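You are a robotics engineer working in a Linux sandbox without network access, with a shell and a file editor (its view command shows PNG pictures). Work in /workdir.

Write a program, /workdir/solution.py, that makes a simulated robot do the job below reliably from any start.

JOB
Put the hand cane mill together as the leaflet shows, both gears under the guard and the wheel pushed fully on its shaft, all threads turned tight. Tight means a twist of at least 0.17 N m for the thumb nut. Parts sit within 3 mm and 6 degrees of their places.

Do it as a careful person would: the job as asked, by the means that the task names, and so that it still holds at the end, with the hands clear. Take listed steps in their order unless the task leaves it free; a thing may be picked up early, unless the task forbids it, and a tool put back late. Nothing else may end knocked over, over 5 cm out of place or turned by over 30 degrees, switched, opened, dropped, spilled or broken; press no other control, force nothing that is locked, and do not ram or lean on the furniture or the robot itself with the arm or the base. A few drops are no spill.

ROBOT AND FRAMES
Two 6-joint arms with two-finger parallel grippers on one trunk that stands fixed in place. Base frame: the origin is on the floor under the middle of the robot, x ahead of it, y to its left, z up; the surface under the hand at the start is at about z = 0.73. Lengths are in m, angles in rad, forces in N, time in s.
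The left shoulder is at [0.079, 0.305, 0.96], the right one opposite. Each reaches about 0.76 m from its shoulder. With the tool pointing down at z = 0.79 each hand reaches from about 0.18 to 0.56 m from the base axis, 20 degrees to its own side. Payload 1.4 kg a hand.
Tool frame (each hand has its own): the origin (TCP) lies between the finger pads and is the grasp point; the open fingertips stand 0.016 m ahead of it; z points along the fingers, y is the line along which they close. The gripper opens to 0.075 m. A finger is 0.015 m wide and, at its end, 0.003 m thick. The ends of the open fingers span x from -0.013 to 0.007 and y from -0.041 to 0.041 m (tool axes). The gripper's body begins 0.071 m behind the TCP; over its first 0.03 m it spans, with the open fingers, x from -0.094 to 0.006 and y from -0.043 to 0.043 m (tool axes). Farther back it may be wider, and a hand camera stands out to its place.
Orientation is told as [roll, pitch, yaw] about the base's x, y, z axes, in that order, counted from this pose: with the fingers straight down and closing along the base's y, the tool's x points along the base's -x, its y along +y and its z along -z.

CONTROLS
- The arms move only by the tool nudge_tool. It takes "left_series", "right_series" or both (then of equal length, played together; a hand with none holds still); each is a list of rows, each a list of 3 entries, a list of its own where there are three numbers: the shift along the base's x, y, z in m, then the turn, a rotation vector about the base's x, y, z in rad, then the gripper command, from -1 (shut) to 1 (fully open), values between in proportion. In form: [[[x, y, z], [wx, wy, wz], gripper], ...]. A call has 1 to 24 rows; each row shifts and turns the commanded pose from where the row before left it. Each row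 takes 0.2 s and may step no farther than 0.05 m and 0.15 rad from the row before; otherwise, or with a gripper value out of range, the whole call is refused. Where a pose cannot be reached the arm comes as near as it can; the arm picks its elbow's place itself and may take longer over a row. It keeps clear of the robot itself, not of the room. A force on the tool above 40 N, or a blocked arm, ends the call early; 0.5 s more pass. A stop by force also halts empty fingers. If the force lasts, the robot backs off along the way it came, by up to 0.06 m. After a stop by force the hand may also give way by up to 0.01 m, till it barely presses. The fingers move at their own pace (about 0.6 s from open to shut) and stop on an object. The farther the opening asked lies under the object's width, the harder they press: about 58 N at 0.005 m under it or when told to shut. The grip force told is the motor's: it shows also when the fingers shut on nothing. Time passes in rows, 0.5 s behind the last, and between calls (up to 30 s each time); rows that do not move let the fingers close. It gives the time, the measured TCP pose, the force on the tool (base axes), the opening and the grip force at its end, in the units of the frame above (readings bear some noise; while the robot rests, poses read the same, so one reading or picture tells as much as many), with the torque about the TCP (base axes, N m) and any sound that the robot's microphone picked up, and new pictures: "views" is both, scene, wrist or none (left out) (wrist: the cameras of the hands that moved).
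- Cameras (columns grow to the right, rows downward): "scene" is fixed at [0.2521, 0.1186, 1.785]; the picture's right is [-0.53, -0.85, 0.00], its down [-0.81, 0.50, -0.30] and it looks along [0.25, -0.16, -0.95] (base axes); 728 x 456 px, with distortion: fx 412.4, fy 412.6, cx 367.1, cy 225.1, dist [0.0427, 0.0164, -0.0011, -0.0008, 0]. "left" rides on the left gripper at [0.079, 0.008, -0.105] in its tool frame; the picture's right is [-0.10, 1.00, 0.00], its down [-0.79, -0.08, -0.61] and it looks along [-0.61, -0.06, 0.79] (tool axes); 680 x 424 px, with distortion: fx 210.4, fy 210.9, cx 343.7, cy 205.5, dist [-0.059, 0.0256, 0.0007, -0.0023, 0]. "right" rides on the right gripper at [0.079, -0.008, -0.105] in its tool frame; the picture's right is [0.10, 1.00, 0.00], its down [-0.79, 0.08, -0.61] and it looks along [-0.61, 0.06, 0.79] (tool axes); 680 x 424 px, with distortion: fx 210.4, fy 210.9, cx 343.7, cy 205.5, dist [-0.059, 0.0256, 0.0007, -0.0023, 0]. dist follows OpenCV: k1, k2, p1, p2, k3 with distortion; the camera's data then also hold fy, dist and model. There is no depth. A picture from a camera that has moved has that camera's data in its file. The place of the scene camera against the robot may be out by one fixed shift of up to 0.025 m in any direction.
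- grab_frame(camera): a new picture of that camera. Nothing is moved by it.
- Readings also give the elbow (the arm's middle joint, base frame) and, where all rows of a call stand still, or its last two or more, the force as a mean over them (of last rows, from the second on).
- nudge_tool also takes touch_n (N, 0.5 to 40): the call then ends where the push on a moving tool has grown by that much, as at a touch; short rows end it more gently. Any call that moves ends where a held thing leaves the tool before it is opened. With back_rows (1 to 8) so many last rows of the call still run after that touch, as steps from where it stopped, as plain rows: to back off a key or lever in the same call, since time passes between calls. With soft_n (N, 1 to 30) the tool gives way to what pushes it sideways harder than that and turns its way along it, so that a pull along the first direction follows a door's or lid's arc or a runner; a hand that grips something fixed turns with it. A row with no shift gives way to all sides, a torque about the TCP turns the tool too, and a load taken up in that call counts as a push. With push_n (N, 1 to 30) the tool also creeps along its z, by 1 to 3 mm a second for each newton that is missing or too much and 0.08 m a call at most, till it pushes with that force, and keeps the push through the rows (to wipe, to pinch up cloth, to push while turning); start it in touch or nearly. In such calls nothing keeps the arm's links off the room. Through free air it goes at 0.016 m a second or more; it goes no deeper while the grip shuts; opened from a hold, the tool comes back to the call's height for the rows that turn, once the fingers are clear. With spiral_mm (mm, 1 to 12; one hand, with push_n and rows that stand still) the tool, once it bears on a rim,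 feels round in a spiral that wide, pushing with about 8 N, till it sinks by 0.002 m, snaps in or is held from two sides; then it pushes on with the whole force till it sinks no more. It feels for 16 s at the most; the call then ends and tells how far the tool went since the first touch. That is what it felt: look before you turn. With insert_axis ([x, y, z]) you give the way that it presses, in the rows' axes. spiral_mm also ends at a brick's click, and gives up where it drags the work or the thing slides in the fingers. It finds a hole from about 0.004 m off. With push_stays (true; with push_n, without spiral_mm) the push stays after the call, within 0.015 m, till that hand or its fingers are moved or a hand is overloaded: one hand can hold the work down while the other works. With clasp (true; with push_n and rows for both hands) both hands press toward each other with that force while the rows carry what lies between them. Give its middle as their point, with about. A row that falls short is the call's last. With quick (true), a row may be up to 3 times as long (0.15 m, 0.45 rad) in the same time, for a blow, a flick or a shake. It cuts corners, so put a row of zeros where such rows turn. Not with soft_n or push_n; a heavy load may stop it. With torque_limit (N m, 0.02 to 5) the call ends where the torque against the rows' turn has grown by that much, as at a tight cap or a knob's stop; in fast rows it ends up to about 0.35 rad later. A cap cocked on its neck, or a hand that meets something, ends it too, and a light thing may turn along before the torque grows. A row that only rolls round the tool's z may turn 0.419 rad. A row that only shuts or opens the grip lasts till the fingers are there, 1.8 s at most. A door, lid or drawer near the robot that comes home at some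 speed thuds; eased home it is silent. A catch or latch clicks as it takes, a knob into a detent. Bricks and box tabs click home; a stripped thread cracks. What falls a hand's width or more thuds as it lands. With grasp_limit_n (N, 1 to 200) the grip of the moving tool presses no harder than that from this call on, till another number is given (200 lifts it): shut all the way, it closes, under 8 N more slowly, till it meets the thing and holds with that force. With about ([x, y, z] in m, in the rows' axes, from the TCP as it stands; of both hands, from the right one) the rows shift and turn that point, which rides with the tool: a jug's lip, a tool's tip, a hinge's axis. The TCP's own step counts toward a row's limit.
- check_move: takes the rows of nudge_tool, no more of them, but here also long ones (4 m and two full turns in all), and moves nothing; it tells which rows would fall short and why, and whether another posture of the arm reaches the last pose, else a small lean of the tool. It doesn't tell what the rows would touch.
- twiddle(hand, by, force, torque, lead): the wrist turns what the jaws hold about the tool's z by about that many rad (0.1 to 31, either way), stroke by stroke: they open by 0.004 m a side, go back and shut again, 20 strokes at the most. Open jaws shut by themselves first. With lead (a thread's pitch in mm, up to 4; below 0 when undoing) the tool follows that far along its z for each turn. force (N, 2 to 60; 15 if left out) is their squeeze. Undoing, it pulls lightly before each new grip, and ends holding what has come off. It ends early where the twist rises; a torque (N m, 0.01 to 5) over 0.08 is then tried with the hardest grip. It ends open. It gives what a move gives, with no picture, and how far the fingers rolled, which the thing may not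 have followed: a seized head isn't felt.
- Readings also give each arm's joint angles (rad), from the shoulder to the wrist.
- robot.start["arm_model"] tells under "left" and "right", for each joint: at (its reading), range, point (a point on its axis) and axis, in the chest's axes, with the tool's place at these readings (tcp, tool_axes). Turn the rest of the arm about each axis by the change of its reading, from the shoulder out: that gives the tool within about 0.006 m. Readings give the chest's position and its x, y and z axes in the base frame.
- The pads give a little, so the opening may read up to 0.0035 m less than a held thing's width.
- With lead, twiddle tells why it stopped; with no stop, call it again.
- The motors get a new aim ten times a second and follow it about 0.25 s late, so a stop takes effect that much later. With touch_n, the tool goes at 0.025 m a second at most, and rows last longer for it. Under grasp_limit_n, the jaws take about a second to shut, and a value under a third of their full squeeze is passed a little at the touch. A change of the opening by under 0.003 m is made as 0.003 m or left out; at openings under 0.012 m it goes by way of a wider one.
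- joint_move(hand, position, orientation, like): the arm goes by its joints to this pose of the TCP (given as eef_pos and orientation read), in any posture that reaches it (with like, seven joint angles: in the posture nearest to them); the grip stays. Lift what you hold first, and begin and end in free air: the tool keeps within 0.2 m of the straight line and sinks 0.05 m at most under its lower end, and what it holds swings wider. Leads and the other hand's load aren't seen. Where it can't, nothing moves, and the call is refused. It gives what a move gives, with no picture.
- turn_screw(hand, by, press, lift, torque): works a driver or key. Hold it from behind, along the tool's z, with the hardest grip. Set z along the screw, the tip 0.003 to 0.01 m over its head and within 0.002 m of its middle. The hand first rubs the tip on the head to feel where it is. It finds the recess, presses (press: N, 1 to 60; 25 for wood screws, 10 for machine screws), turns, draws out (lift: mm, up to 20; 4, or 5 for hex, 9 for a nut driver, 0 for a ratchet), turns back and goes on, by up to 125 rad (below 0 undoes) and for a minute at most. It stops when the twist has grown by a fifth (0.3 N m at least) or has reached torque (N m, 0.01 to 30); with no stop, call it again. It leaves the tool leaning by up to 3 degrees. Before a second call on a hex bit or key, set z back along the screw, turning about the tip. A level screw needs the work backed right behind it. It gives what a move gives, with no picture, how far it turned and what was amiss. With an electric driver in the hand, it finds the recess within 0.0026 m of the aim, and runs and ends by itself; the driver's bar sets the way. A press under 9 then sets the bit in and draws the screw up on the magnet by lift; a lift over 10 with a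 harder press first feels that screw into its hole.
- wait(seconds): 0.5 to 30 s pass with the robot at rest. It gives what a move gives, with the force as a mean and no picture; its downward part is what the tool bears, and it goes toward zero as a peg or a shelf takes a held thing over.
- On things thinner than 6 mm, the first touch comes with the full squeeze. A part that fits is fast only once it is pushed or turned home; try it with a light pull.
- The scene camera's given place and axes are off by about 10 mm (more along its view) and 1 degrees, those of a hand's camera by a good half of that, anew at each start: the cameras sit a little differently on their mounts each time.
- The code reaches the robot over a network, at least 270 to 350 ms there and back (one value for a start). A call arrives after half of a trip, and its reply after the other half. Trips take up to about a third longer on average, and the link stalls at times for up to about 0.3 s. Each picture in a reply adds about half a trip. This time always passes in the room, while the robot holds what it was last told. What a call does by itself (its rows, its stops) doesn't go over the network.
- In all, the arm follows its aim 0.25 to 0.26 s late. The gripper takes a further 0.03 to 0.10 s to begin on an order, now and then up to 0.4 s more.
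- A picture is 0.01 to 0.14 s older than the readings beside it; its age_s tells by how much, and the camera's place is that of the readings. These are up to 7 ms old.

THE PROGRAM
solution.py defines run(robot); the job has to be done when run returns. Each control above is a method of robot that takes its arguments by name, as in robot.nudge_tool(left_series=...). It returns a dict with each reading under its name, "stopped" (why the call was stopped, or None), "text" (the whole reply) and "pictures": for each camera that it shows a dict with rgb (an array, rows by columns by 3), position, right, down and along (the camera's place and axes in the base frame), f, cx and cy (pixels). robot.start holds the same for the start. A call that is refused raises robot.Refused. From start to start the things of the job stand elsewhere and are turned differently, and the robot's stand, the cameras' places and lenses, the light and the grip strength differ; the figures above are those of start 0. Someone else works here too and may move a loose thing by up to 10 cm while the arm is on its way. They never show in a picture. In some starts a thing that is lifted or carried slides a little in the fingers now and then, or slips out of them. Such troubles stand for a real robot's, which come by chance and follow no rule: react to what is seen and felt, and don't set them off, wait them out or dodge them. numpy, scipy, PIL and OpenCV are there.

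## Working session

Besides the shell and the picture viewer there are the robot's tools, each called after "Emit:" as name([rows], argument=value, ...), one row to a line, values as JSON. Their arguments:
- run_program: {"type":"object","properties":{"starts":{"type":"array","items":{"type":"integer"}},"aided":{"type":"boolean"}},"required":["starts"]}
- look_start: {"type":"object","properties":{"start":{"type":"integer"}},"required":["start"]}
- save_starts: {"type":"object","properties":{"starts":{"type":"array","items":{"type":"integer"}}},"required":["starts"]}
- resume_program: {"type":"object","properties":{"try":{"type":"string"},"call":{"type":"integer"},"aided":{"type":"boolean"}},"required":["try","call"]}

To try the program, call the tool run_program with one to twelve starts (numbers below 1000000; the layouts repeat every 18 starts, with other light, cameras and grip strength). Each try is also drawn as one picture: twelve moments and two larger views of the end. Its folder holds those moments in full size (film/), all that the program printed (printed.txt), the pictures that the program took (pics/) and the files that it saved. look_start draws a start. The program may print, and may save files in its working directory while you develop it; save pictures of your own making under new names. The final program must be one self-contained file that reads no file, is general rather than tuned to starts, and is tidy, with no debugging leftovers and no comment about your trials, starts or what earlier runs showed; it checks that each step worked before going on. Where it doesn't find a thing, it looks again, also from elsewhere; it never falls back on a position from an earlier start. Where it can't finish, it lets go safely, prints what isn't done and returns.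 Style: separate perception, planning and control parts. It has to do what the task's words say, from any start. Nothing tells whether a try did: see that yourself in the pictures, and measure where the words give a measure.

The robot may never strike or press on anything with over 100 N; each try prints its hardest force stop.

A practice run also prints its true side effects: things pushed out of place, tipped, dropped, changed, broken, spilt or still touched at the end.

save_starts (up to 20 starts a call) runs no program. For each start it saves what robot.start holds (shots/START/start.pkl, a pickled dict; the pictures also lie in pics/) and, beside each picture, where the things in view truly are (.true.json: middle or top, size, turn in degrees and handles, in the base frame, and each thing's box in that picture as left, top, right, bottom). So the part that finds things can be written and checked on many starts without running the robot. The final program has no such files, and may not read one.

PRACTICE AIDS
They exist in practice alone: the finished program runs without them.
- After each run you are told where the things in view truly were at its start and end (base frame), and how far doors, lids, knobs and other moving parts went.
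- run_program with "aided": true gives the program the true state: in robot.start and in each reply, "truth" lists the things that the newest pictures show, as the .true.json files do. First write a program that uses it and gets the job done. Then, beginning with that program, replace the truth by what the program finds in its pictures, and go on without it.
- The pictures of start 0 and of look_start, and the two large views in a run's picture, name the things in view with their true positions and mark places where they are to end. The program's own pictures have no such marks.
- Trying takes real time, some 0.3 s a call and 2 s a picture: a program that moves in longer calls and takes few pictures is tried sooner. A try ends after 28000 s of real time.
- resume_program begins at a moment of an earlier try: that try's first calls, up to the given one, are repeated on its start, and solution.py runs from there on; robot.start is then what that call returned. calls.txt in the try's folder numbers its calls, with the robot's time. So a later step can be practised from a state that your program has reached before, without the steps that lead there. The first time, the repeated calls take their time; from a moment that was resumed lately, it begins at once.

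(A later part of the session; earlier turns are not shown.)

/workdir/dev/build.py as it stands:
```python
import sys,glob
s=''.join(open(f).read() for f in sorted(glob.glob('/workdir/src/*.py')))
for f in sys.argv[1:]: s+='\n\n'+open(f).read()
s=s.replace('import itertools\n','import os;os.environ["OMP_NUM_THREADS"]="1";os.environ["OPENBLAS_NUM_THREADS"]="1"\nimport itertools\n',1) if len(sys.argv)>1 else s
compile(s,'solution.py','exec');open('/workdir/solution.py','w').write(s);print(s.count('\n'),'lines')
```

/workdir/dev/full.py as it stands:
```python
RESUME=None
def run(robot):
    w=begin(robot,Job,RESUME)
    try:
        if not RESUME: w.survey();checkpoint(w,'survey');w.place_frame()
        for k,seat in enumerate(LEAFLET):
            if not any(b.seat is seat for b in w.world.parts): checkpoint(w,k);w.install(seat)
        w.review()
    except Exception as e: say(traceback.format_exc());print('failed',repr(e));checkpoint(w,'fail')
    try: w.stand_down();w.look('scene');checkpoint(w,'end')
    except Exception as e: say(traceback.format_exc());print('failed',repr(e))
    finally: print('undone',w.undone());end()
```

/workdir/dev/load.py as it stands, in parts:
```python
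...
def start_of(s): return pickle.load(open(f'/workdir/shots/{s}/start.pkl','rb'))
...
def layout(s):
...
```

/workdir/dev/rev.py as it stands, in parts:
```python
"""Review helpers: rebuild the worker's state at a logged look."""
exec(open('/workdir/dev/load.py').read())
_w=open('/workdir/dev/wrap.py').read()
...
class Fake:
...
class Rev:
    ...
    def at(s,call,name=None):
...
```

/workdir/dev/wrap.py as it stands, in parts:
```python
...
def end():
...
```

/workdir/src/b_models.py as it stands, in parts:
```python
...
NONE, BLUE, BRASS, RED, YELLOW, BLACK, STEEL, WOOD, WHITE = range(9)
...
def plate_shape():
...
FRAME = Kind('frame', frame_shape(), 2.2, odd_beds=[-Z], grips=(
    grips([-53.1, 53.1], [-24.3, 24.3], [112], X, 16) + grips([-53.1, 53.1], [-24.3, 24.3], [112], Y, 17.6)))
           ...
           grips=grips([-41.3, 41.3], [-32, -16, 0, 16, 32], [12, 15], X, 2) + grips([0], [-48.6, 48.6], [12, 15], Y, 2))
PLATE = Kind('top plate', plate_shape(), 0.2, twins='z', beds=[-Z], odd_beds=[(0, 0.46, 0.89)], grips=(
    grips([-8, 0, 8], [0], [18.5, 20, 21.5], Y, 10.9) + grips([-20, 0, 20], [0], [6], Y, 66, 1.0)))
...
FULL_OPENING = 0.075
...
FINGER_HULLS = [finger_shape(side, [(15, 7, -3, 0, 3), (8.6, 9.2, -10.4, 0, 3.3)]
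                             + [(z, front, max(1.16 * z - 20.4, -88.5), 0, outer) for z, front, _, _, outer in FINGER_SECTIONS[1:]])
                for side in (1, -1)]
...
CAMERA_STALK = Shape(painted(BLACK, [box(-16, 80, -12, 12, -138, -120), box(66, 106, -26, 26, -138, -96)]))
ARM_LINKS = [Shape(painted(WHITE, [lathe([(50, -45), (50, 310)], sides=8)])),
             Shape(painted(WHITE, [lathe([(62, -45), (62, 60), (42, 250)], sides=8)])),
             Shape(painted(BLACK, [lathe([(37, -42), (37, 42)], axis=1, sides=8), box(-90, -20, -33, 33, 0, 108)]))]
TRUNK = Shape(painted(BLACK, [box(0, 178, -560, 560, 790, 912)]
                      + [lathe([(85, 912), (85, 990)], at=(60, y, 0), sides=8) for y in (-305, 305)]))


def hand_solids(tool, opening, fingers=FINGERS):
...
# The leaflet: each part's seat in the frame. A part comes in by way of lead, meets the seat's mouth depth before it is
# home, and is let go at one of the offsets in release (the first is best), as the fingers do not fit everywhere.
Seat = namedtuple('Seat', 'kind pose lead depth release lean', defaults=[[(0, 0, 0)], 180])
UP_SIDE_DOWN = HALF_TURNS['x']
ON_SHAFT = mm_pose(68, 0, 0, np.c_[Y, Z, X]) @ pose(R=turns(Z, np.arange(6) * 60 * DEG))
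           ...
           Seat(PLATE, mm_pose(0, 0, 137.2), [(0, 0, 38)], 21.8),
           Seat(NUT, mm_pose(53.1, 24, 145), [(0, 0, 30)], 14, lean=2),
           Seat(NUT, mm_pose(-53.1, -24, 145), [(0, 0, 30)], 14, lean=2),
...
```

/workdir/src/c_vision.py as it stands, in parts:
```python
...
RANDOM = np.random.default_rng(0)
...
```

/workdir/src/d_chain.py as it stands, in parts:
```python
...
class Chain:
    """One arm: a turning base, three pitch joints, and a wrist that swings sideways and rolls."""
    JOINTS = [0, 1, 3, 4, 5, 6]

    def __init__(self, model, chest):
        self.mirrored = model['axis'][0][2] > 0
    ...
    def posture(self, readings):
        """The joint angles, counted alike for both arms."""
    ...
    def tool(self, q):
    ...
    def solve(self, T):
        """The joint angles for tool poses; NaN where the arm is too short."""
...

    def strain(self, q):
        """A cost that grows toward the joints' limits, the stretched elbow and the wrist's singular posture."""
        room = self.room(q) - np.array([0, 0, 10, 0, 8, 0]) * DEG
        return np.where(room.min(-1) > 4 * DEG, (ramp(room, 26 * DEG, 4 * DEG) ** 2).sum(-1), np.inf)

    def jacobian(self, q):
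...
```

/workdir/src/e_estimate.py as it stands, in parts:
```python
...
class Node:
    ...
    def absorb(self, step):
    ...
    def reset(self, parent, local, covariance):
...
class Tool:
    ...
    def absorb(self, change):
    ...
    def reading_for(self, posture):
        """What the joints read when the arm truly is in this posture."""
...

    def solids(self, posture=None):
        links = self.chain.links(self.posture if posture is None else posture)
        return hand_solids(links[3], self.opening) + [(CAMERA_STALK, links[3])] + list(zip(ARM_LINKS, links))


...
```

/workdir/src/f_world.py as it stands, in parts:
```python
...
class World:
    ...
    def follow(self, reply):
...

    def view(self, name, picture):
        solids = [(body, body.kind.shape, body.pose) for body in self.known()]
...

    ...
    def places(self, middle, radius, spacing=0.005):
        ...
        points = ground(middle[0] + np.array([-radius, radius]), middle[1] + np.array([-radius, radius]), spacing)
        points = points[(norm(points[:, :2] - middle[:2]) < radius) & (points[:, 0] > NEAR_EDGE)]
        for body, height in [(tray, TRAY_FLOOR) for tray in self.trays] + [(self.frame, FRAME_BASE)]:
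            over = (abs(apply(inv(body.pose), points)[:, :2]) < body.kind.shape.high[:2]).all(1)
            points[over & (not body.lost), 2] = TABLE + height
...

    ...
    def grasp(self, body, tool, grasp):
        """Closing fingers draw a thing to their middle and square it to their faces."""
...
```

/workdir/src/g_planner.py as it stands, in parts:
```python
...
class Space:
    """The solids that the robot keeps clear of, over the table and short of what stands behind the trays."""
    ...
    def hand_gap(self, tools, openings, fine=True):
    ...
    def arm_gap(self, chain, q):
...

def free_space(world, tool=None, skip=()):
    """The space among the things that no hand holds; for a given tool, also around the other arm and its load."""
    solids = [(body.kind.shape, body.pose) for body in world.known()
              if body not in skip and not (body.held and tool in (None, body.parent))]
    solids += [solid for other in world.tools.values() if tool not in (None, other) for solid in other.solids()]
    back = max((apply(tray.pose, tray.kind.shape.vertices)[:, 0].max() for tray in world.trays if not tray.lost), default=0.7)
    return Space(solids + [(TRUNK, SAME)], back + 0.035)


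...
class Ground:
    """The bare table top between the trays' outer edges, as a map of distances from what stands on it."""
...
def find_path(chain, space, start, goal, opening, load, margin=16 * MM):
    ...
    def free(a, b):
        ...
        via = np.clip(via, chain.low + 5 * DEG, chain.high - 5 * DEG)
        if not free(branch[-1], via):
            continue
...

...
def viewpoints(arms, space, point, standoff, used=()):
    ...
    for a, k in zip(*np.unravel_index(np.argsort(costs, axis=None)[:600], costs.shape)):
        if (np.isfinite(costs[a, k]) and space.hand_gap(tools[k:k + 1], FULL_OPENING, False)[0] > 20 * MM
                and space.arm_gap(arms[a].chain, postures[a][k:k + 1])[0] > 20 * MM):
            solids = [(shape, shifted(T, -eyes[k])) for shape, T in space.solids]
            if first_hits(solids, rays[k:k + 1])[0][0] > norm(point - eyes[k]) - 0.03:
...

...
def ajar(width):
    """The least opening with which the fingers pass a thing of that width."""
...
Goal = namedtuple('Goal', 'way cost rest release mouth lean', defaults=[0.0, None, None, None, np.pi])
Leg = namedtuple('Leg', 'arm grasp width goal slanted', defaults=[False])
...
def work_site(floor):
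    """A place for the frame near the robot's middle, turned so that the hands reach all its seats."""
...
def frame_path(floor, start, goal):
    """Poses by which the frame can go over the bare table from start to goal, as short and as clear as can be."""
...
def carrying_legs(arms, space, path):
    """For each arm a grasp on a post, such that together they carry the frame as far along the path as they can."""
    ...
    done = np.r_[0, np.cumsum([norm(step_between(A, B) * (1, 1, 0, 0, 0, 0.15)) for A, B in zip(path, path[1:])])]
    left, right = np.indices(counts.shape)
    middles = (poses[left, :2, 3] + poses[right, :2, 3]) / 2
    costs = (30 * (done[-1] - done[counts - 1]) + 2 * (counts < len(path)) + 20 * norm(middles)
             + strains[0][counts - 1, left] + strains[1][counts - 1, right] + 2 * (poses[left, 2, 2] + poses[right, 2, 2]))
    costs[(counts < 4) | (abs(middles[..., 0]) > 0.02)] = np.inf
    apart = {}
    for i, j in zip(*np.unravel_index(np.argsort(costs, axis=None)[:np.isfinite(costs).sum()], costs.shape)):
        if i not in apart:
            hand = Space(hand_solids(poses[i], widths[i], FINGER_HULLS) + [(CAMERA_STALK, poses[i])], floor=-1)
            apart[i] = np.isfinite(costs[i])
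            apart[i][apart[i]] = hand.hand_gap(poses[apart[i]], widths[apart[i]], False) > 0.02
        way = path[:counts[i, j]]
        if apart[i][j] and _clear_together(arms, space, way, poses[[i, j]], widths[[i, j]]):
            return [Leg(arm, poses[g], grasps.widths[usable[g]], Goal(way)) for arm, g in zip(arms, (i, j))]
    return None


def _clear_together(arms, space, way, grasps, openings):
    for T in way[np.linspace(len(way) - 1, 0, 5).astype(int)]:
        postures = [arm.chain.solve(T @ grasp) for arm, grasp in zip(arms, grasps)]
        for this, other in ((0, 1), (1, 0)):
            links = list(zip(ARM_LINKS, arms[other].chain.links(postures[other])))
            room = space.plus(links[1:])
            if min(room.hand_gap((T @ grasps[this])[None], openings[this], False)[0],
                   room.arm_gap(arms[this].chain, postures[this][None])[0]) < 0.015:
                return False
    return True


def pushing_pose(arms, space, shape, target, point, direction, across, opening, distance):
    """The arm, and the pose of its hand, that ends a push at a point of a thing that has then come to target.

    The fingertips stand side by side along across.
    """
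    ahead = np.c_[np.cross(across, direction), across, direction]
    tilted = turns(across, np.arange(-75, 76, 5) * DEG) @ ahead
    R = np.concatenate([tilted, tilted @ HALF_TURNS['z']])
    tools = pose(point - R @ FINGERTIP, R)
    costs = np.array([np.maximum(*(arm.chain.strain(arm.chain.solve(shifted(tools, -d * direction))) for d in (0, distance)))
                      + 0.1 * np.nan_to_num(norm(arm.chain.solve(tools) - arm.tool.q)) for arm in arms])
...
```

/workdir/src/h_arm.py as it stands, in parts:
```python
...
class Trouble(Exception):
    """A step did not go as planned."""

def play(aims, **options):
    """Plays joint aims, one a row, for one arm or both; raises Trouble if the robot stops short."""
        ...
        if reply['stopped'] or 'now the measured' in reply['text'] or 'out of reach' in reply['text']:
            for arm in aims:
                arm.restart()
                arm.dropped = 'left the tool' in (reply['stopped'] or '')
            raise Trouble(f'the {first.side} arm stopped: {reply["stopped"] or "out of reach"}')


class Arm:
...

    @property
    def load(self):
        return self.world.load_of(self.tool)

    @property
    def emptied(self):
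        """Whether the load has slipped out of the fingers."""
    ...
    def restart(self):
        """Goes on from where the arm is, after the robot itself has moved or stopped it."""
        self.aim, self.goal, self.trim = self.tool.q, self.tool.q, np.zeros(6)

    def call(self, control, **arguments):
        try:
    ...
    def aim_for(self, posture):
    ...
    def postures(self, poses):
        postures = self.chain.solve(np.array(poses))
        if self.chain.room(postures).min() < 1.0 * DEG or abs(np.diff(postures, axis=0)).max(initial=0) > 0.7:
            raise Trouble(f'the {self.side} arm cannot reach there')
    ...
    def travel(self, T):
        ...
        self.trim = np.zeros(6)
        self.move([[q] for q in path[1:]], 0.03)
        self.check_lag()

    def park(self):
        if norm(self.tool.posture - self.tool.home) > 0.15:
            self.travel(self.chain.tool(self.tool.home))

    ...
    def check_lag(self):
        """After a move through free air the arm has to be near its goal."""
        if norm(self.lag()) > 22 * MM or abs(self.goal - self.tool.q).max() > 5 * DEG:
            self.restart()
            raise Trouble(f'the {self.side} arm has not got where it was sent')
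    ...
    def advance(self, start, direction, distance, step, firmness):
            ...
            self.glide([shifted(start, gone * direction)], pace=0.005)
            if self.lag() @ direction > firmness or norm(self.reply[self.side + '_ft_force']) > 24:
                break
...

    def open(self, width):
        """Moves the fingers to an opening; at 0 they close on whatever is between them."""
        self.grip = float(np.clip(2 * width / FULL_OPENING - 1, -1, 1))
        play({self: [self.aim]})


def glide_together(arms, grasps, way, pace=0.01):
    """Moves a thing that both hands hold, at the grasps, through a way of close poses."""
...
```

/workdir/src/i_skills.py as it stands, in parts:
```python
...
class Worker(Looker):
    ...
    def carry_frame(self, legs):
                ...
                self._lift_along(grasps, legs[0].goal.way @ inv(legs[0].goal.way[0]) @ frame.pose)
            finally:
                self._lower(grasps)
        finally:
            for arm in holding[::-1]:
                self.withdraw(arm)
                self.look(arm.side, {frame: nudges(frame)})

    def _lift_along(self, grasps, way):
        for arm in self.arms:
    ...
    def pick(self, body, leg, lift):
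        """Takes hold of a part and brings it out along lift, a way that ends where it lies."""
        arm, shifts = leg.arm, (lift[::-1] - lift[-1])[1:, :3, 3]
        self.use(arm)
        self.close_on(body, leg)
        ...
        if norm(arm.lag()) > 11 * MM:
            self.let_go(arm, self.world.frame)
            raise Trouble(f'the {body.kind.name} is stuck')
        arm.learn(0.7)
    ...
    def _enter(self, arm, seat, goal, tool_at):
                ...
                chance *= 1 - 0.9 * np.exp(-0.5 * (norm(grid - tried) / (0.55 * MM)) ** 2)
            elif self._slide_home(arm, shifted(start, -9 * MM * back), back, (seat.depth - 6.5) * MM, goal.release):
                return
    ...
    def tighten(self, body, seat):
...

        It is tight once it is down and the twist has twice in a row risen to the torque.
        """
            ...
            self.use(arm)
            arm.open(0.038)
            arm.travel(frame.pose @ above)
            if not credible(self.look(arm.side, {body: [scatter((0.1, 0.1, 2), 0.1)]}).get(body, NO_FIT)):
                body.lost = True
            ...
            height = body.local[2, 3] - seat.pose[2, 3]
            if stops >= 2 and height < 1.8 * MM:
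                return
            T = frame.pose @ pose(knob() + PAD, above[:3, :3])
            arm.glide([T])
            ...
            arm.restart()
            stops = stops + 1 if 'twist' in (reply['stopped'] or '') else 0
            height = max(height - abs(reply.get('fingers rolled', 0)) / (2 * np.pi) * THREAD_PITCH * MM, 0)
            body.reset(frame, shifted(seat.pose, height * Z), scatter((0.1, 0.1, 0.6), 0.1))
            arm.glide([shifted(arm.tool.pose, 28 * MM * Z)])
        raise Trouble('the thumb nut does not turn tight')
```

```bash
cd /workdir && cat tmp/carry.py; python - <<'E'
import sys;sys.path.insert(0,'/workdir/dev');from ed import *
# nut stands proud
sub('b_models.py',"""# home, and is let go at one of the offsets in release (the first is best), as the fingers do not fit everywhere.
Seat = namedtuple('Seat', 'kind pose lead depth release lean', defaults=[[(0, 0, 0)], 180])""",
"""# home, and is let go at one of the offsets in release (the first is best), as the fingers do not fit everywhere.
# The hand may lean by lean degrees at most. A nut stands proud of its seat until it is screwed down.
Seat = namedtuple('Seat', 'kind pose lead depth release lean proud', defaults=[[(0, 0, 0)], 180, 0])""")
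sub('b_models.py',"14, lean=2)","14, lean=2, proud=6)",2)
sub('i_skills.py',"(seat.depth - 6.5) * MM, goal.release)","(seat.depth - seat.proud - 6.5) * MM, goal.release)")
sub('b_models.py',"plate_shape(), 0.2,","plate_shape(), 0.6,")
sub('b_models.py',"""for y in (-305, 305)]))
""","""for y in (-305, 305)]))
MAST = Shape(painted(BLACK, [box(-60, 70, -60, 60, 912, 1400)]))
""")
sub('g_planner.py',"[(TRUNK, SAME)], back","[(TRUNK, SAME), (MAST, SAME)], back")
# shoulder singularity
sub('d_chain.py','''    def strain(self, q):
        """A cost that grows toward the joints' limits, the stretched elbow and the wrist's singular posture."""
        room = self.room(q) - np.array([0, 0, 10, 0, 8, 0]) * DEG
        return np.where(room.min(-1) > 4 * DEG, (ramp(room, 26 * DEG, 4 * DEG) ** 2).sum(-1), np.inf)
''','''    def reach(self, q):
        """How far out from the base's axis the wrist is."""
        pitches = np.cumsum(q[..., 1:4], axis=-1) - (0, self.kink, 0)
        return self.shoulder + np.sin(pitches) @ (self.upper, self.fore, self.drop)

    def strain(self, q):
        """A cost that grows toward the joints' limits, the stretched elbow and the singular postures."""
        room = self.room(q) - np.array([0, 0, 10, 0, 8, 0]) * DEG
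        usable = (room.min(-1) > 4 * DEG) & (self.reach(q) > self.LEAST_REACH)
        return np.where(usable, (ramp(room, 26 * DEG, 4 * DEG) ** 2).sum(-1), np.inf)
''')
sub('d_chain.py',"    JOINTS = [0, 1, 3, 4, 5, 6]\n","    JOINTS = [0, 1, 3, 4, 5, 6]\n    LEAST_REACH = 0.08\n")
sub('g_planner.py',"        if not free(branch[-1], via):","        if chain.reach(via) < chain.LEAST_REACH or not free(branch[-1], via):")
# arm
sub('h_arm.py','''        """Goes on from where the arm is, after the robot itself has moved or stopped it."""
        self.aim, self.goal, self.trim = self.tool.q, self.tool.q, np.zeros(6)
''','''        """Goes on from where the arm is, after the robot itself has moved or stopped it."""
        self.trim = np.zeros(6)
        self.aim = self.aim_for(self.tool.posture)
''')
sub('h_arm.py','''            for arm in aims:
                arm.restart()
                arm.dropped = 'left the tool' in (reply['stopped'] or '')
            raise Trouble(f'the {first.side} arm stopped: {reply["stopped"] or "out of reach"}')
''','''            for arm in aims:
                if 'left the tool' in (reply['stopped'] or ''):
                    arm.dropped, arm.tool.load = True, 0.0
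                arm.restart()
            raise Trouble(f'a move ended early ({reply["stopped"] or "out of reach"})')
''')
sub('h_arm.py','''        self.move([[q] for q in path[1:]], 0.03)
        self.check_lag()
''','''        self.move([[q] for q in path[1:]], 0.03)
        if norm(self.lag()) > 12 * MM and self.force < 12:
            self.restart()
            self.move([[goal]], 0.03)
        self.check_lag()
''')
sub('h_arm.py','''        if norm(self.lag()) > 22 * MM or abs(self.goal - self.tool.q).max() > 5 * DEG:
''','''        if norm(self.lag()) > 22 * MM or norm(step_between(*self.chain.tool(np.array([self.goal, self.tool.q])))[3:]) > 6 * DEG:
''')
sub('h_arm.py',"norm(self.reply[self.side + '_ft_force']) > 24","self.force > 24")
sub('h_arm.py','''    @property
    def emptied(self):''','''    @property
    def force(self):
        return norm(self.reply[self.side + '_ft_force'])

    @property
    def emptied(self):''')
sub('h_arm.py','''        if self.chain.room(postures).min() < 1.0 * DEG or abs''','''        least = np.minimum(self.chain.room(self.tool.posture) - 2 * DEG, 1 * DEG)
        if (self.chain.room(postures) < least).any() or abs''')
cut('h_arm.py','    def open(self, width):','def glide_together','''    def open(self, width):
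        """Moves the fingers to an opening; at 0 they close on whatever is between them."""
        self.grip = grip_for(width)
        play({self: [self.aim]})


''')
sub('h_arm.py','''def play(aims, **options):''','''def grip_for(opening):
    return float(np.clip(2 * opening / FULL_OPENING - 1, -1, 1))


def play(aims, **options):''')
# frame carry
sub('i_skills.py','''        finally:
            for arm in holding[::-1]:
                self.withdraw(arm)
''','''        finally:
            for arm in holding:
                arm.tool.load, arm.trim, arm.grip = 0.0, np.zeros(6), grip_for(ajar(arm.tool.opening))
            if holding:
                play({arm: [arm.aim] for arm in holding})
            for arm in holding[::-1]:
                self.withdraw(arm)
''')
# stuck
sub('i_skills.py','''        arm, shifts = leg.arm, (lift[::-1] - lift[-1])[1:, :3, 3]
''','''        arm, shifts, support = leg.arm, (lift[::-1] - lift[-1])[1:, :3, 3], body.parent
''')
sub('i_skills.py',"            self.let_go(arm, self.world.frame)\n            raise Trouble(f'the {body.kind.name} is stuck')","            self.let_go(arm, support)\n            raise Trouble(f'the {body.kind.name} is stuck')")
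# tighten
sub('i_skills.py',"        It is tight once it is down and the twist has twice in a row risen to the torque.","        It is tight once the twist has twice risen to the torque with the nut down.")
sub('i_skills.py','''            if stops >= 2 and height < 1.8 * MM:
                return
''','''            if height > 1.8 * MM:
                stops = 0
            elif stops >= 2:
                return
''')
sub('i_skills.py',"""            stops = stops + 1 if 'twist' in (reply['stopped'] or '') else 0
""","""            stops += 'twist' in (reply['stopped'] or '')
""")
sub('i_skills.py',"""            arm.glide([shifted(arm.tool.pose, 28 * MM * Z)])
""","""            arm.open(0.038)
            arm.glide([shifted(arm.tool.pose, 28 * MM * Z)])
""")
# search region
sub('f_world.py',"""        points = points[(norm(points[:, :2] - middle[:2]) < radius) & (points[:, 0] > NEAR_EDGE)]
""","""        points = points[(norm(points[:, :2] - middle[:2]) < radius) & (points[:, 0] > NEAR_EDGE)
                        & (points[:, 0] < self.back_edge() + 0.04)]
""")
sub('f_world.py','''    def view(self, name, picture):''','''    def back_edge(self):
        """How far ahead the trays end."""
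        return max((apply(tray.pose, tray.kind.shape.vertices)[:, 0].max() for tray in self.trays if not tray.lost), default=0.7)

    def view(self, name, picture):''')
sub('g_planner.py',"""    back = max((apply(tray.pose, tray.kind.shape.vertices)[:, 0].max() for tray in world.trays if not tray.lost), default=0.7)
    return Space(solids + [(TRUNK, SAME), (MAST, SAME)], back + 0.035)""","""    return Space(solids + [(TRUNK, SAME), (MAST, SAME)], world.back_edge() + 0.035)""")
E
```

```text
exec(open('tmp/site.py').read().replace("if __name__=='__main__'","if 0"))
for s in eval(sys.argv[1]):
    parts,F=layout(s);sp=Space([(ROBOT_BEAM,SAME)]+[(a.shape,b) for a,b in parts],.79);fl=Ground(sp,[B(k,T) for k,T in parts if k in KIT]);S=work_site(fl);t=time.time();out=[]
    for k in range(6):
        path=frame_path(fl,F,S);room=fl.room(apply(path,FRAME.shape.skin(10))).min()
        legs=carrying_legs(arms,sp,path)
        if not legs: out.append('none');break
        F=legs[0].goal.way[-1];out.append('(%.2f %.2f %d r%d t%d/%d)'%(*F[:2,3],heading(F)/DEG,room*1e3,*[np.arccos(-l.grasp[2,2])/DEG for l in legs]))
        if len(legs[0].goal.way)==len(path): break
    print(s,round(heading(layout(s)[1])/DEG),*out,round(time.time()-t,1),flush=True)
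```

```bash
cd /workdir && cat > tmp/selfc.py <<'E'
exec(open('/workdir/dev/rev.py').read())
np.set_printoptions(precision=1,suppress=True,linewidth=200)
names=['fL','fR','palm','stalk','upper','fore','wrist']
def pairs(W,mode):
    S=[]
    for t in W.tools.values():
        s=t.solids(t.q if mode else t.posture)
        S.append([(a,shifted(A,-t.chain.shift) if mode==2 else A) for a,A in s])
    out=[]
    for i,(a,A) in enumerate(S[0]):
        for j,(b,B) in enumerate(S[1]):
            d=min(b.distance(apply(inv(B)@A,a.skin(6))).min(),a.distance(apply(inv(A)@B,b.skin(6))).min())
            out.append((round(float(d)*1e3,1),names[i],names[j]))
    return min(out)
for run,calls in (('020_start3',(58,59,60)),('020_start4',(66,67,68))):
    R=Rev(run);R.at(calls[0])
    for c in calls:
        m=[m for m in R.moves if m['call']==c][0];R.W.follow(m['reply'])
        print(run,c,*[pairs(R.W,k) for k in range(3)])
for run in ['020_start1','020_start2','020_start6','020_start7','020_start14','020_start15']:
    R=Rev(run)
    txt=open(R.dir+'/log.txt').read().split('\n')
    c0=[int(l.split()[0]) for l in txt if '_lift_along' in l or '_lower' in l]
    for a,b in zip(c0[::2],c0[1::2]):
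        R.at(a);best=[[],[],[]]
        for m in R.moves:
            if a<=m['call']<=b+2:
                R.W.follow(m['reply'])
                for k in range(3): best[k].append(pairs(R.W,k))
        print(run,a,*map(min,best))
E
python tmp/selfc.py; cat tmp/site.py | head -20
```

```text
020_start3 58 (24.0, 'fL', 'fL') (22.4, 'palm', 'wrist') (24.0, 'fL', 'fL')
020_start3 59 (20.0, 'palm', 'wrist') (12.2, 'palm', 'wrist') (15.1, 'palm', 'wrist')
020_start3 60 (19.5, 'palm', 'wrist') (11.9, 'palm', 'wrist') (15.2, 'palm', 'wrist')
020_start4 66 (20.1, 'palm', 'palm') (13.5, 'palm', 'palm') (11.8, 'palm', 'palm')
020_start4 67 (17.9, 'wrist', 'palm') (12.1, 'wrist', 'palm') (10.4, 'wrist', 'palm')
020_start4 68 (17.9, 'wrist', 'palm') (12.1, 'wrist', 'palm') (10.4, 'wrist', 'palm')
020_start1 45 (21.6, 'wrist', 'wrist') (17.2, 'fR', 'palm') (22.4, 'fR', 'palm')
020_start2 51 (24.0, 'fL', 'fL') (24.0, 'fL', 'fL') (24.0, 'fL', 'fL')
020_start2 94 (13.3, 'palm', 'wrist') (13.9, 'palm', 'wrist') (9.7, 'palm', 'wrist')
020_start6 63 (21.2, 'palm', 'wrist') (15.5, 'wrist', 'stalk') (1.4, 'wrist', 'stalk')
020_start6 101 (19.6, 'palm', 'palm') (19.8, 'wrist', 'palm') (1.5, 'palm', 'palm')
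020_start7 50 (20.7, 'palm', 'stalk') (14.0, 'palm', 'stalk') (14.5, 'palm', 'stalk')
020_start14 47 (24.0, 'fL', 'fL') (24.0, 'fL', 'fL') (24.0, 'fL', 'fL')
020_start14 85 (19.9, 'palm', 'palm') (12.6, 'palm', 'palm') (16.5, 'palm', 'palm')
020_start15 47 (24.0, 'fL', 'fL') (24.0, 'fL', 'fL') (24.0, 'fL', 'fL')
020_start15 88 (23.8, 'stalk', 'stalk') (24.0, 'fL', 'fL') (24.0, 'fL', 'fL')
exec(open('dev/load.py').read())
st=start_of(3);A=namedtuple('A','side chain');B=namedtuple('B','kind pose')
arms=[A(s,Chain(st['arm_model'][s],pose(st['chest position'],np.array(st['chest axes']).T))) for s in('left','right')]
def site(parts,x,yaw):
    sp=Space([(k.shape,T) for k,T in parts],floor=-1);ys=np.array(sorted(np.arange(-.2,.2,.01),key=abs))
    pts=FRAME.shape.skin(10);pts=pts[pts[:,2]<.02]
    g=sp.gap(np.array([apply(flat_pose(x,y,TABLE,yaw*DEG),pts) for y in ys]))
    return ys[np.argmax(np.minimum(g,.015))]
def study(s,x,y,yaw,only=None,verbose=False):
    parts,_=layout(s);y=site(parts,x,yaw) if y is None else y;F=flat_pose(x,y,TABLE,yaw*DEG);fixed=[(FRAME.shape,F),(ROBOT_BEAM,SAME)];out=[];t00=time.time()
    trays=[B(k,T) for k,T in parts if k in KIT]
    for seat in LEAFLET:
        k=seat.kind;c=[p for p in parts if p[0] is k and (k is not HALF or p[1][2,2]*seat.pose[2,2]>0)]
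        c.sort(key=lambda p:p[1][1,3]*seat.pose[0,3]*-np.sin(yaw*DEG));p=c[0];parts=[o for o in parts if o is not p]
        if only is None or k in only:
            tw=SAME[None] if k is not WHEEL else pose(R=turns(Z,np.arange(6)*60*DEG+.4))
            sp=Space(fixed+[(a.shape,b) for a,b in parts],0.79)
            t=time.time();r=Router(arms,sp,k,p[1],seat_goals(seat,F,seat.pose@tw),Ground(sp,trays).spots(k.shape.radius));l=r.first_leg()
            out.append('%s%s%.1f'%(k.name.split()[0][:3],''.join('LR'[h[0]] for h in r.hops) or '-',r.cost))
            if verbose and l:
```

```bash
cd /workdir && python - <<'E'
import sys;sys.path.insert(0,'/workdir/dev');from ed import *
cut('g_planner.py','def _clear_together','def pushing_pose','''def _clear_together(arms, space, way, grasps, openings):
    """Whether the arms keep clear of the room and of each other, both as they are and as their joints read."""
    for T in way[np.linspace(len(way) - 1, 0, 7).astype(int)]:
        true = [arm.chain.solve(T @ grasp) for arm, grasp in zip(arms, grasps)]
        read = [arm.tool.reading_for(q) for arm, q in zip(arms, true)]
        for this, other in ((0, 1), (1, 0)):
            links = [arms[other].chain.links(postures[other]) for postures in (true, read)]
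            rooms = [Space(hand_solids(at[3], openings[other]) + [(CAMERA_STALK, at[3])] + list(zip(ARM_LINKS, at)))
                     for at in links]
            chain = arms[this].chain
            for room, q, margin in ((space, true[this], 0.015), (rooms[0], true[this], 0.021), (rooms[1], read[this], 0.021)):
                if min(room.hand_gap(chain.tool(q[None]), openings[this], False)[0], room.arm_gap(chain, q[None])[0]) < margin:
                    return False
    return True


''')
sub('g_planner.py',"""    costs[(counts < 4)""","""    costs += 0.15 * RANDOM.random(costs.shape)
    costs[(counts < 4)""")
E
cat > tmp/carry.py <<'E'
exec(open('/workdir/dev/rev.py').read())
for s in eval(sys.argv[1]):
    w=Job(Fake(start_of(s)));W=w.world;L,F=layout(s)
    for b,(k,T) in zip([W.trays[0]]+W.parts[:8]+[W.trays[1]]+W.parts[8:],L): b.reset(None,T,scatter(1,1));b.lost=False
    for t in W.tools.values(): t.absorb(np.r_[RANDOM.standard_normal(6)*t.DEVIATIONS[0],np.zeros(18)])
    sp=free_space(W,skip=[W.frame]);fl=Ground(sp,W.trays);S=work_site(fl);t=time.time();out=[]
    for k in range(6):
        path=frame_path(fl,F,S);room=fl.room(apply(path,FRAME.shape.skin(10))).min()
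        legs=carrying_legs(w.arms,sp,path)
        if not legs: out.append('none');continue
        F=legs[0].goal.way[-1];out.append('(%.2f %.2f %d r%d t%d/%d)'%(*F[:2,3],heading(F)/DEG,room*1e3,*[np.arccos(-l.grasp[2,2])/DEG for l in legs]))
        if len(legs[0].goal.way)==len(path): break
    print(s,round(heading(layout(s)[1])/DEG),*out,round(time.time()-t,1),flush=True)
E
(python tmp/carry.py "range(9)" > tmp/o1.txt & python tmp/carry.py "range(9,18)" > tmp/o2.txt; wait); cat tmp/o1.txt tmp/o2.txt
```

```text
0 -98 (0.36 -0.06 -65 r16 t54/59) (0.34 -0.02 -60 r16 t6/24) 10.1
1 -63 (0.34 0.00 -59 r25 t42/42) 2.9
2 -168 (0.39 -0.08 -106 r16 t72/17) (0.34 -0.02 -60 r16 t42/24) 6.5
3 70 none none none none none none 32.0
4 -14 (0.37 0.15 -46 r21 t42/66) (0.34 0.11 -59 r21 t11/24) 7.2
5 163 (0.42 0.00 -160 r18 t42/54) (0.34 0.00 -61 r15 t6/66) (0.34 0.00 -59 r31 t6/24) 10.1
6 107 (0.42 -0.05 54 r20 t42/17) (0.36 -0.01 -32 r37 t66/11) (0.34 0.00 -59 r37 t24/24) 10.0
7 -75 (0.34 0.00 -59 r22 t24/30) 2.4
8 -23 (0.34 0.00 -59 r20 t36/60) 2.3
9 -120 none none none none none (0.47 0.03 -114 r21 t29/72) 29.0
10 -12 (0.34 0.07 -59 r20 t6/60) 3.4
11 117 (0.42 0.08 69 r15 t48/24) (0.39 0.07 27 r15 t54/6) (0.34 0.01 -55 r15 t29/54) (0.34 0.00 -59 r15 t11/17) 16.8
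12 88 (0.41 0.05 31 r21 t11/54) (0.36 0.02 -30 r21 t60/29) (0.34 0.00 -59 r28 t11/24) 8.1
13 75 (0.43 0.12 37 r17 t17/42) (0.42 0.12 33 r17 t0/66) (0.36 0.09 -26 r17 t60/42) (0.34 0.04 -59 r17 t30/60) 20.7
14 8 (0.38 0.14 -35 r15 t29/60) (0.34 0.08 -59 r15 t36/54) 10.5
15 -148 none none (0.35 0.01 -68 r30 t29/72) (0.34 0.00 -59 r38 t6/24) 12.0
16 -111 (0.34 0.09 -60 r15 t17/42) 2.4
17 179 (0.40 0.02 -121 r24 t66/17) (0.34 0.00 -59 r24 t6/48) 6.1
```

```bash
cd /workdir && python - <<'E'
import sys;sys.path.insert(0,'/workdir/dev');from ed import *
cut('g_planner.py','    left, right = np.indices(counts.shape)','def pushing_pose','''    left, right = np.indices(counts.shape)
    middles = (poses[left, :2, 3] + poses[right, :2, 3]) / 2
    costs = (20 * norm(middles) + strains[0][counts - 1, left] + strains[1][counts - 1, right]
             + 2 * (poses[left, 2, 2] + poses[right, 2, 2]) + 0.15 * RANDOM.random(counts.shape))
    costs[abs(middles[..., 0]) > 0.02] = np.inf
    unfinished = np.r_[[np.inf] * 4, 30 * (done[-1] - done[3:-1]) + 2, 0]
    hopes, apart, best = costs + unfinished[counts], {}, (np.inf, None)
    for i, j in zip(*np.unravel_index(np.argsort(hopes, axis=None), hopes.shape)):
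        if hopes[i, j] >= best[0] - 1:
            break
        if i not in apart:
            hand = Space(hand_solids(poses[i], widths[i], FINGER_HULLS) + [(CAMERA_STALK, poses[i])], floor=-1)
            apart[i] = np.isfinite(hopes[i])
            apart[i][apart[i]] = hand.hand_gap(poses[apart[i]], widths[apart[i]], False) > 0.016
        count = _clear_together(arms, space, path[:counts[i, j]], poses[[i, j]], widths[[i, j]]) if apart[i][j] else 0
        if costs[i, j] + unfinished[count] < best[0]:
            best = costs[i, j] + unfinished[count], [Leg(arm, poses[g], grasps.widths[usable[g]], Goal(path[:count]))
                                                     for arm, g in zip(arms, (i, j))]
    return best[1]


def _clear_together(arms, space, way, grasps, openings):
    """For how many poses of the way the arms keep clear of the room and, truly and by their readings, of each other."""
    count = 0
    for k in np.linspace(0, len(way) - 1, len(way) // 6 + 2).astype(int):
        true = [arm.chain.solve(way[k] @ grasp) for arm, grasp in zip(arms, grasps)]
        read = [arm.tool.reading_for(q) for arm, q in zip(arms, true)]
        for postures, margin in ((read, 0.018), (true, 0.013)):
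            for this, other in ((0, 1), (1, 0)):
                room = Space(arms[other].tool.solids(postures[other], openings[other]))
                if room.whole_gap(arms[this].chain, postures[this], openings[this]) < margin:
                    return count
        if min(space.whole_gap(arm.chain, q, opening) for arm, q, opening in zip(arms, true, openings)) < 0.015:
            return count
        count = k + 1
    return count


''')
sub('g_planner.py','''

def free_space(world''','''
    def whole_gap(self, chain, q, opening):
        return min(self.hand_gap(chain.tool(q[None]), opening, False)[0], self.arm_gap(chain, q[None])[0])


def free_space(world''')
sub('e_estimate.py','''    def solids(self, posture=None):
        links = self.chain.links(self.posture if posture is None else posture)
        return hand_solids(links[3], self.opening) +''','''    def solids(self, posture=None, opening=None):
        links = self.chain.links(self.posture if posture is None else posture)
        return hand_solids(links[3], opening or self.opening) +''')
sub('g_planner.py','''        if (np.isfinite(costs[a, k]) and space.hand_gap(tools[k:k + 1], FULL_OPENING, False)[0] > 20 * MM
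                and space.arm_gap(arms[a].chain, postures[a][k:k + 1])[0] > 20 * MM):
''','''        if np.isfinite(costs[a, k]) and space.whole_gap(arms[a].chain, postures[a][k], FULL_OPENING) > 20 * MM:
''')
E
(python tmp/carry.py "range(9)" > tmp/o1.txt & python tmp/carry.py "range(9,18)" > tmp/o2.txt; wait); cat tmp/o1.txt tmp/o2.txt; sed -n 133,138p src/b_models.py
```

```text
0 -98 (0.37 -0.06 -72 r16 t54/24) (0.34 -0.02 -60 r16 t6/24) 28.6
1 -63 (0.34 0.00 -59 r25 t36/42) 5.0
2 -168 (0.39 -0.08 -106 r16 t66/11) (0.34 -0.02 -60 r16 t36/11) 11.3
3 70 (0.40 0.01 5 r23 t66/24) (0.37 0.00 -31 r35 t6/42) (0.34 0.00 -60 r35 t17/17) 28.4
4 -14 (0.35 0.13 -54 r21 t6/66) (0.34 0.11 -59 r20 t11/17) 11.8
5 163 (0.49 0.02 -157 r14 t36/60) (0.36 0.03 -110 r18 t29/29) (0.34 0.00 -59 r21 t0/29) 14.4
6 107 (0.40 -0.04 18 r20 t66/17) (0.35 -0.00 -52 r37 t11/66) (0.34 0.00 -59 r37 t6/24) 12.9
7 -75 (0.34 0.00 -59 r22 t29/30) 2.3
8 -23 (0.34 0.00 -59 r20 t36/60) 3.2
9 -120 (0.36 0.00 -68 r22 t29/48) (0.34 0.00 -60 r27 t0/24) 13.2
10 -12 (0.34 0.07 -59 r21 t11/60) 8.1
11 117 (0.42 0.07 72 r15 t24/54) (0.35 0.04 -32 r15 t60/29) (0.34 0.00 -60 r15 t11/24) 20.1
12 88 (0.40 0.05 26 r21 t11/42) (0.37 0.03 -24 r21 t17/54) (0.34 0.00 -59 r21 t11/17) 26.7
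13 75 (0.41 0.11 23 r17 t11/48) (0.36 0.09 -23 r17 t11/54) (0.34 0.04 -59 r17 t11/17) 20.6
14 8 (0.39 0.14 -31 r15 t17/54) (0.34 0.08 -60 r15 t0/24) 7.4
15 -148 (0.35 0.01 -70 r30 t29/42) (0.34 0.00 -59 r38 t6/24) 11.2
16 -111 (0.34 0.09 -60 r15 t11/42) 2.6
17 179 (0.39 0.02 -111 r24 t48/29) (0.34 0.00 -59 r28 t11/36) 10.9
FRAME = Kind('frame', frame_shape(), 2.2, odd_beds=[-Z], grips=(
    grips([-53.1, 53.1], [-24.3, 24.3], [112], X, 16) + grips([-53.1, 53.1], [-24.3, 24.3], [112], Y, 17.6)))
HALF = bearing_kind('half bearing', 23.6, 1, 'z', [-Z, Z, X, Y])
DOUBLE = bearing_kind('double bearing', 45.7, 2, 'xyz', [-Z, X, Y])
SHORT = roller_kind('short roller', False)
LONG = roller_kind('long roller', True)
```

```bash
cd /workdir && python dev/build.py && python dev/lint.py | tail -3; python dev/build.py dev/wrap.py dev/full.py
```

```text
2810 lines
unused: ['run', 'NONE']
unknown attrs: {'JOINTS', 'DEVIATIONS', 'STIFFNESS', 'MOST_TRIM', 'CORNER', 'LEG_COST', 'LEAST_REACH', 'CELL'}
long lines: 13 of 2810
2937 lines
```

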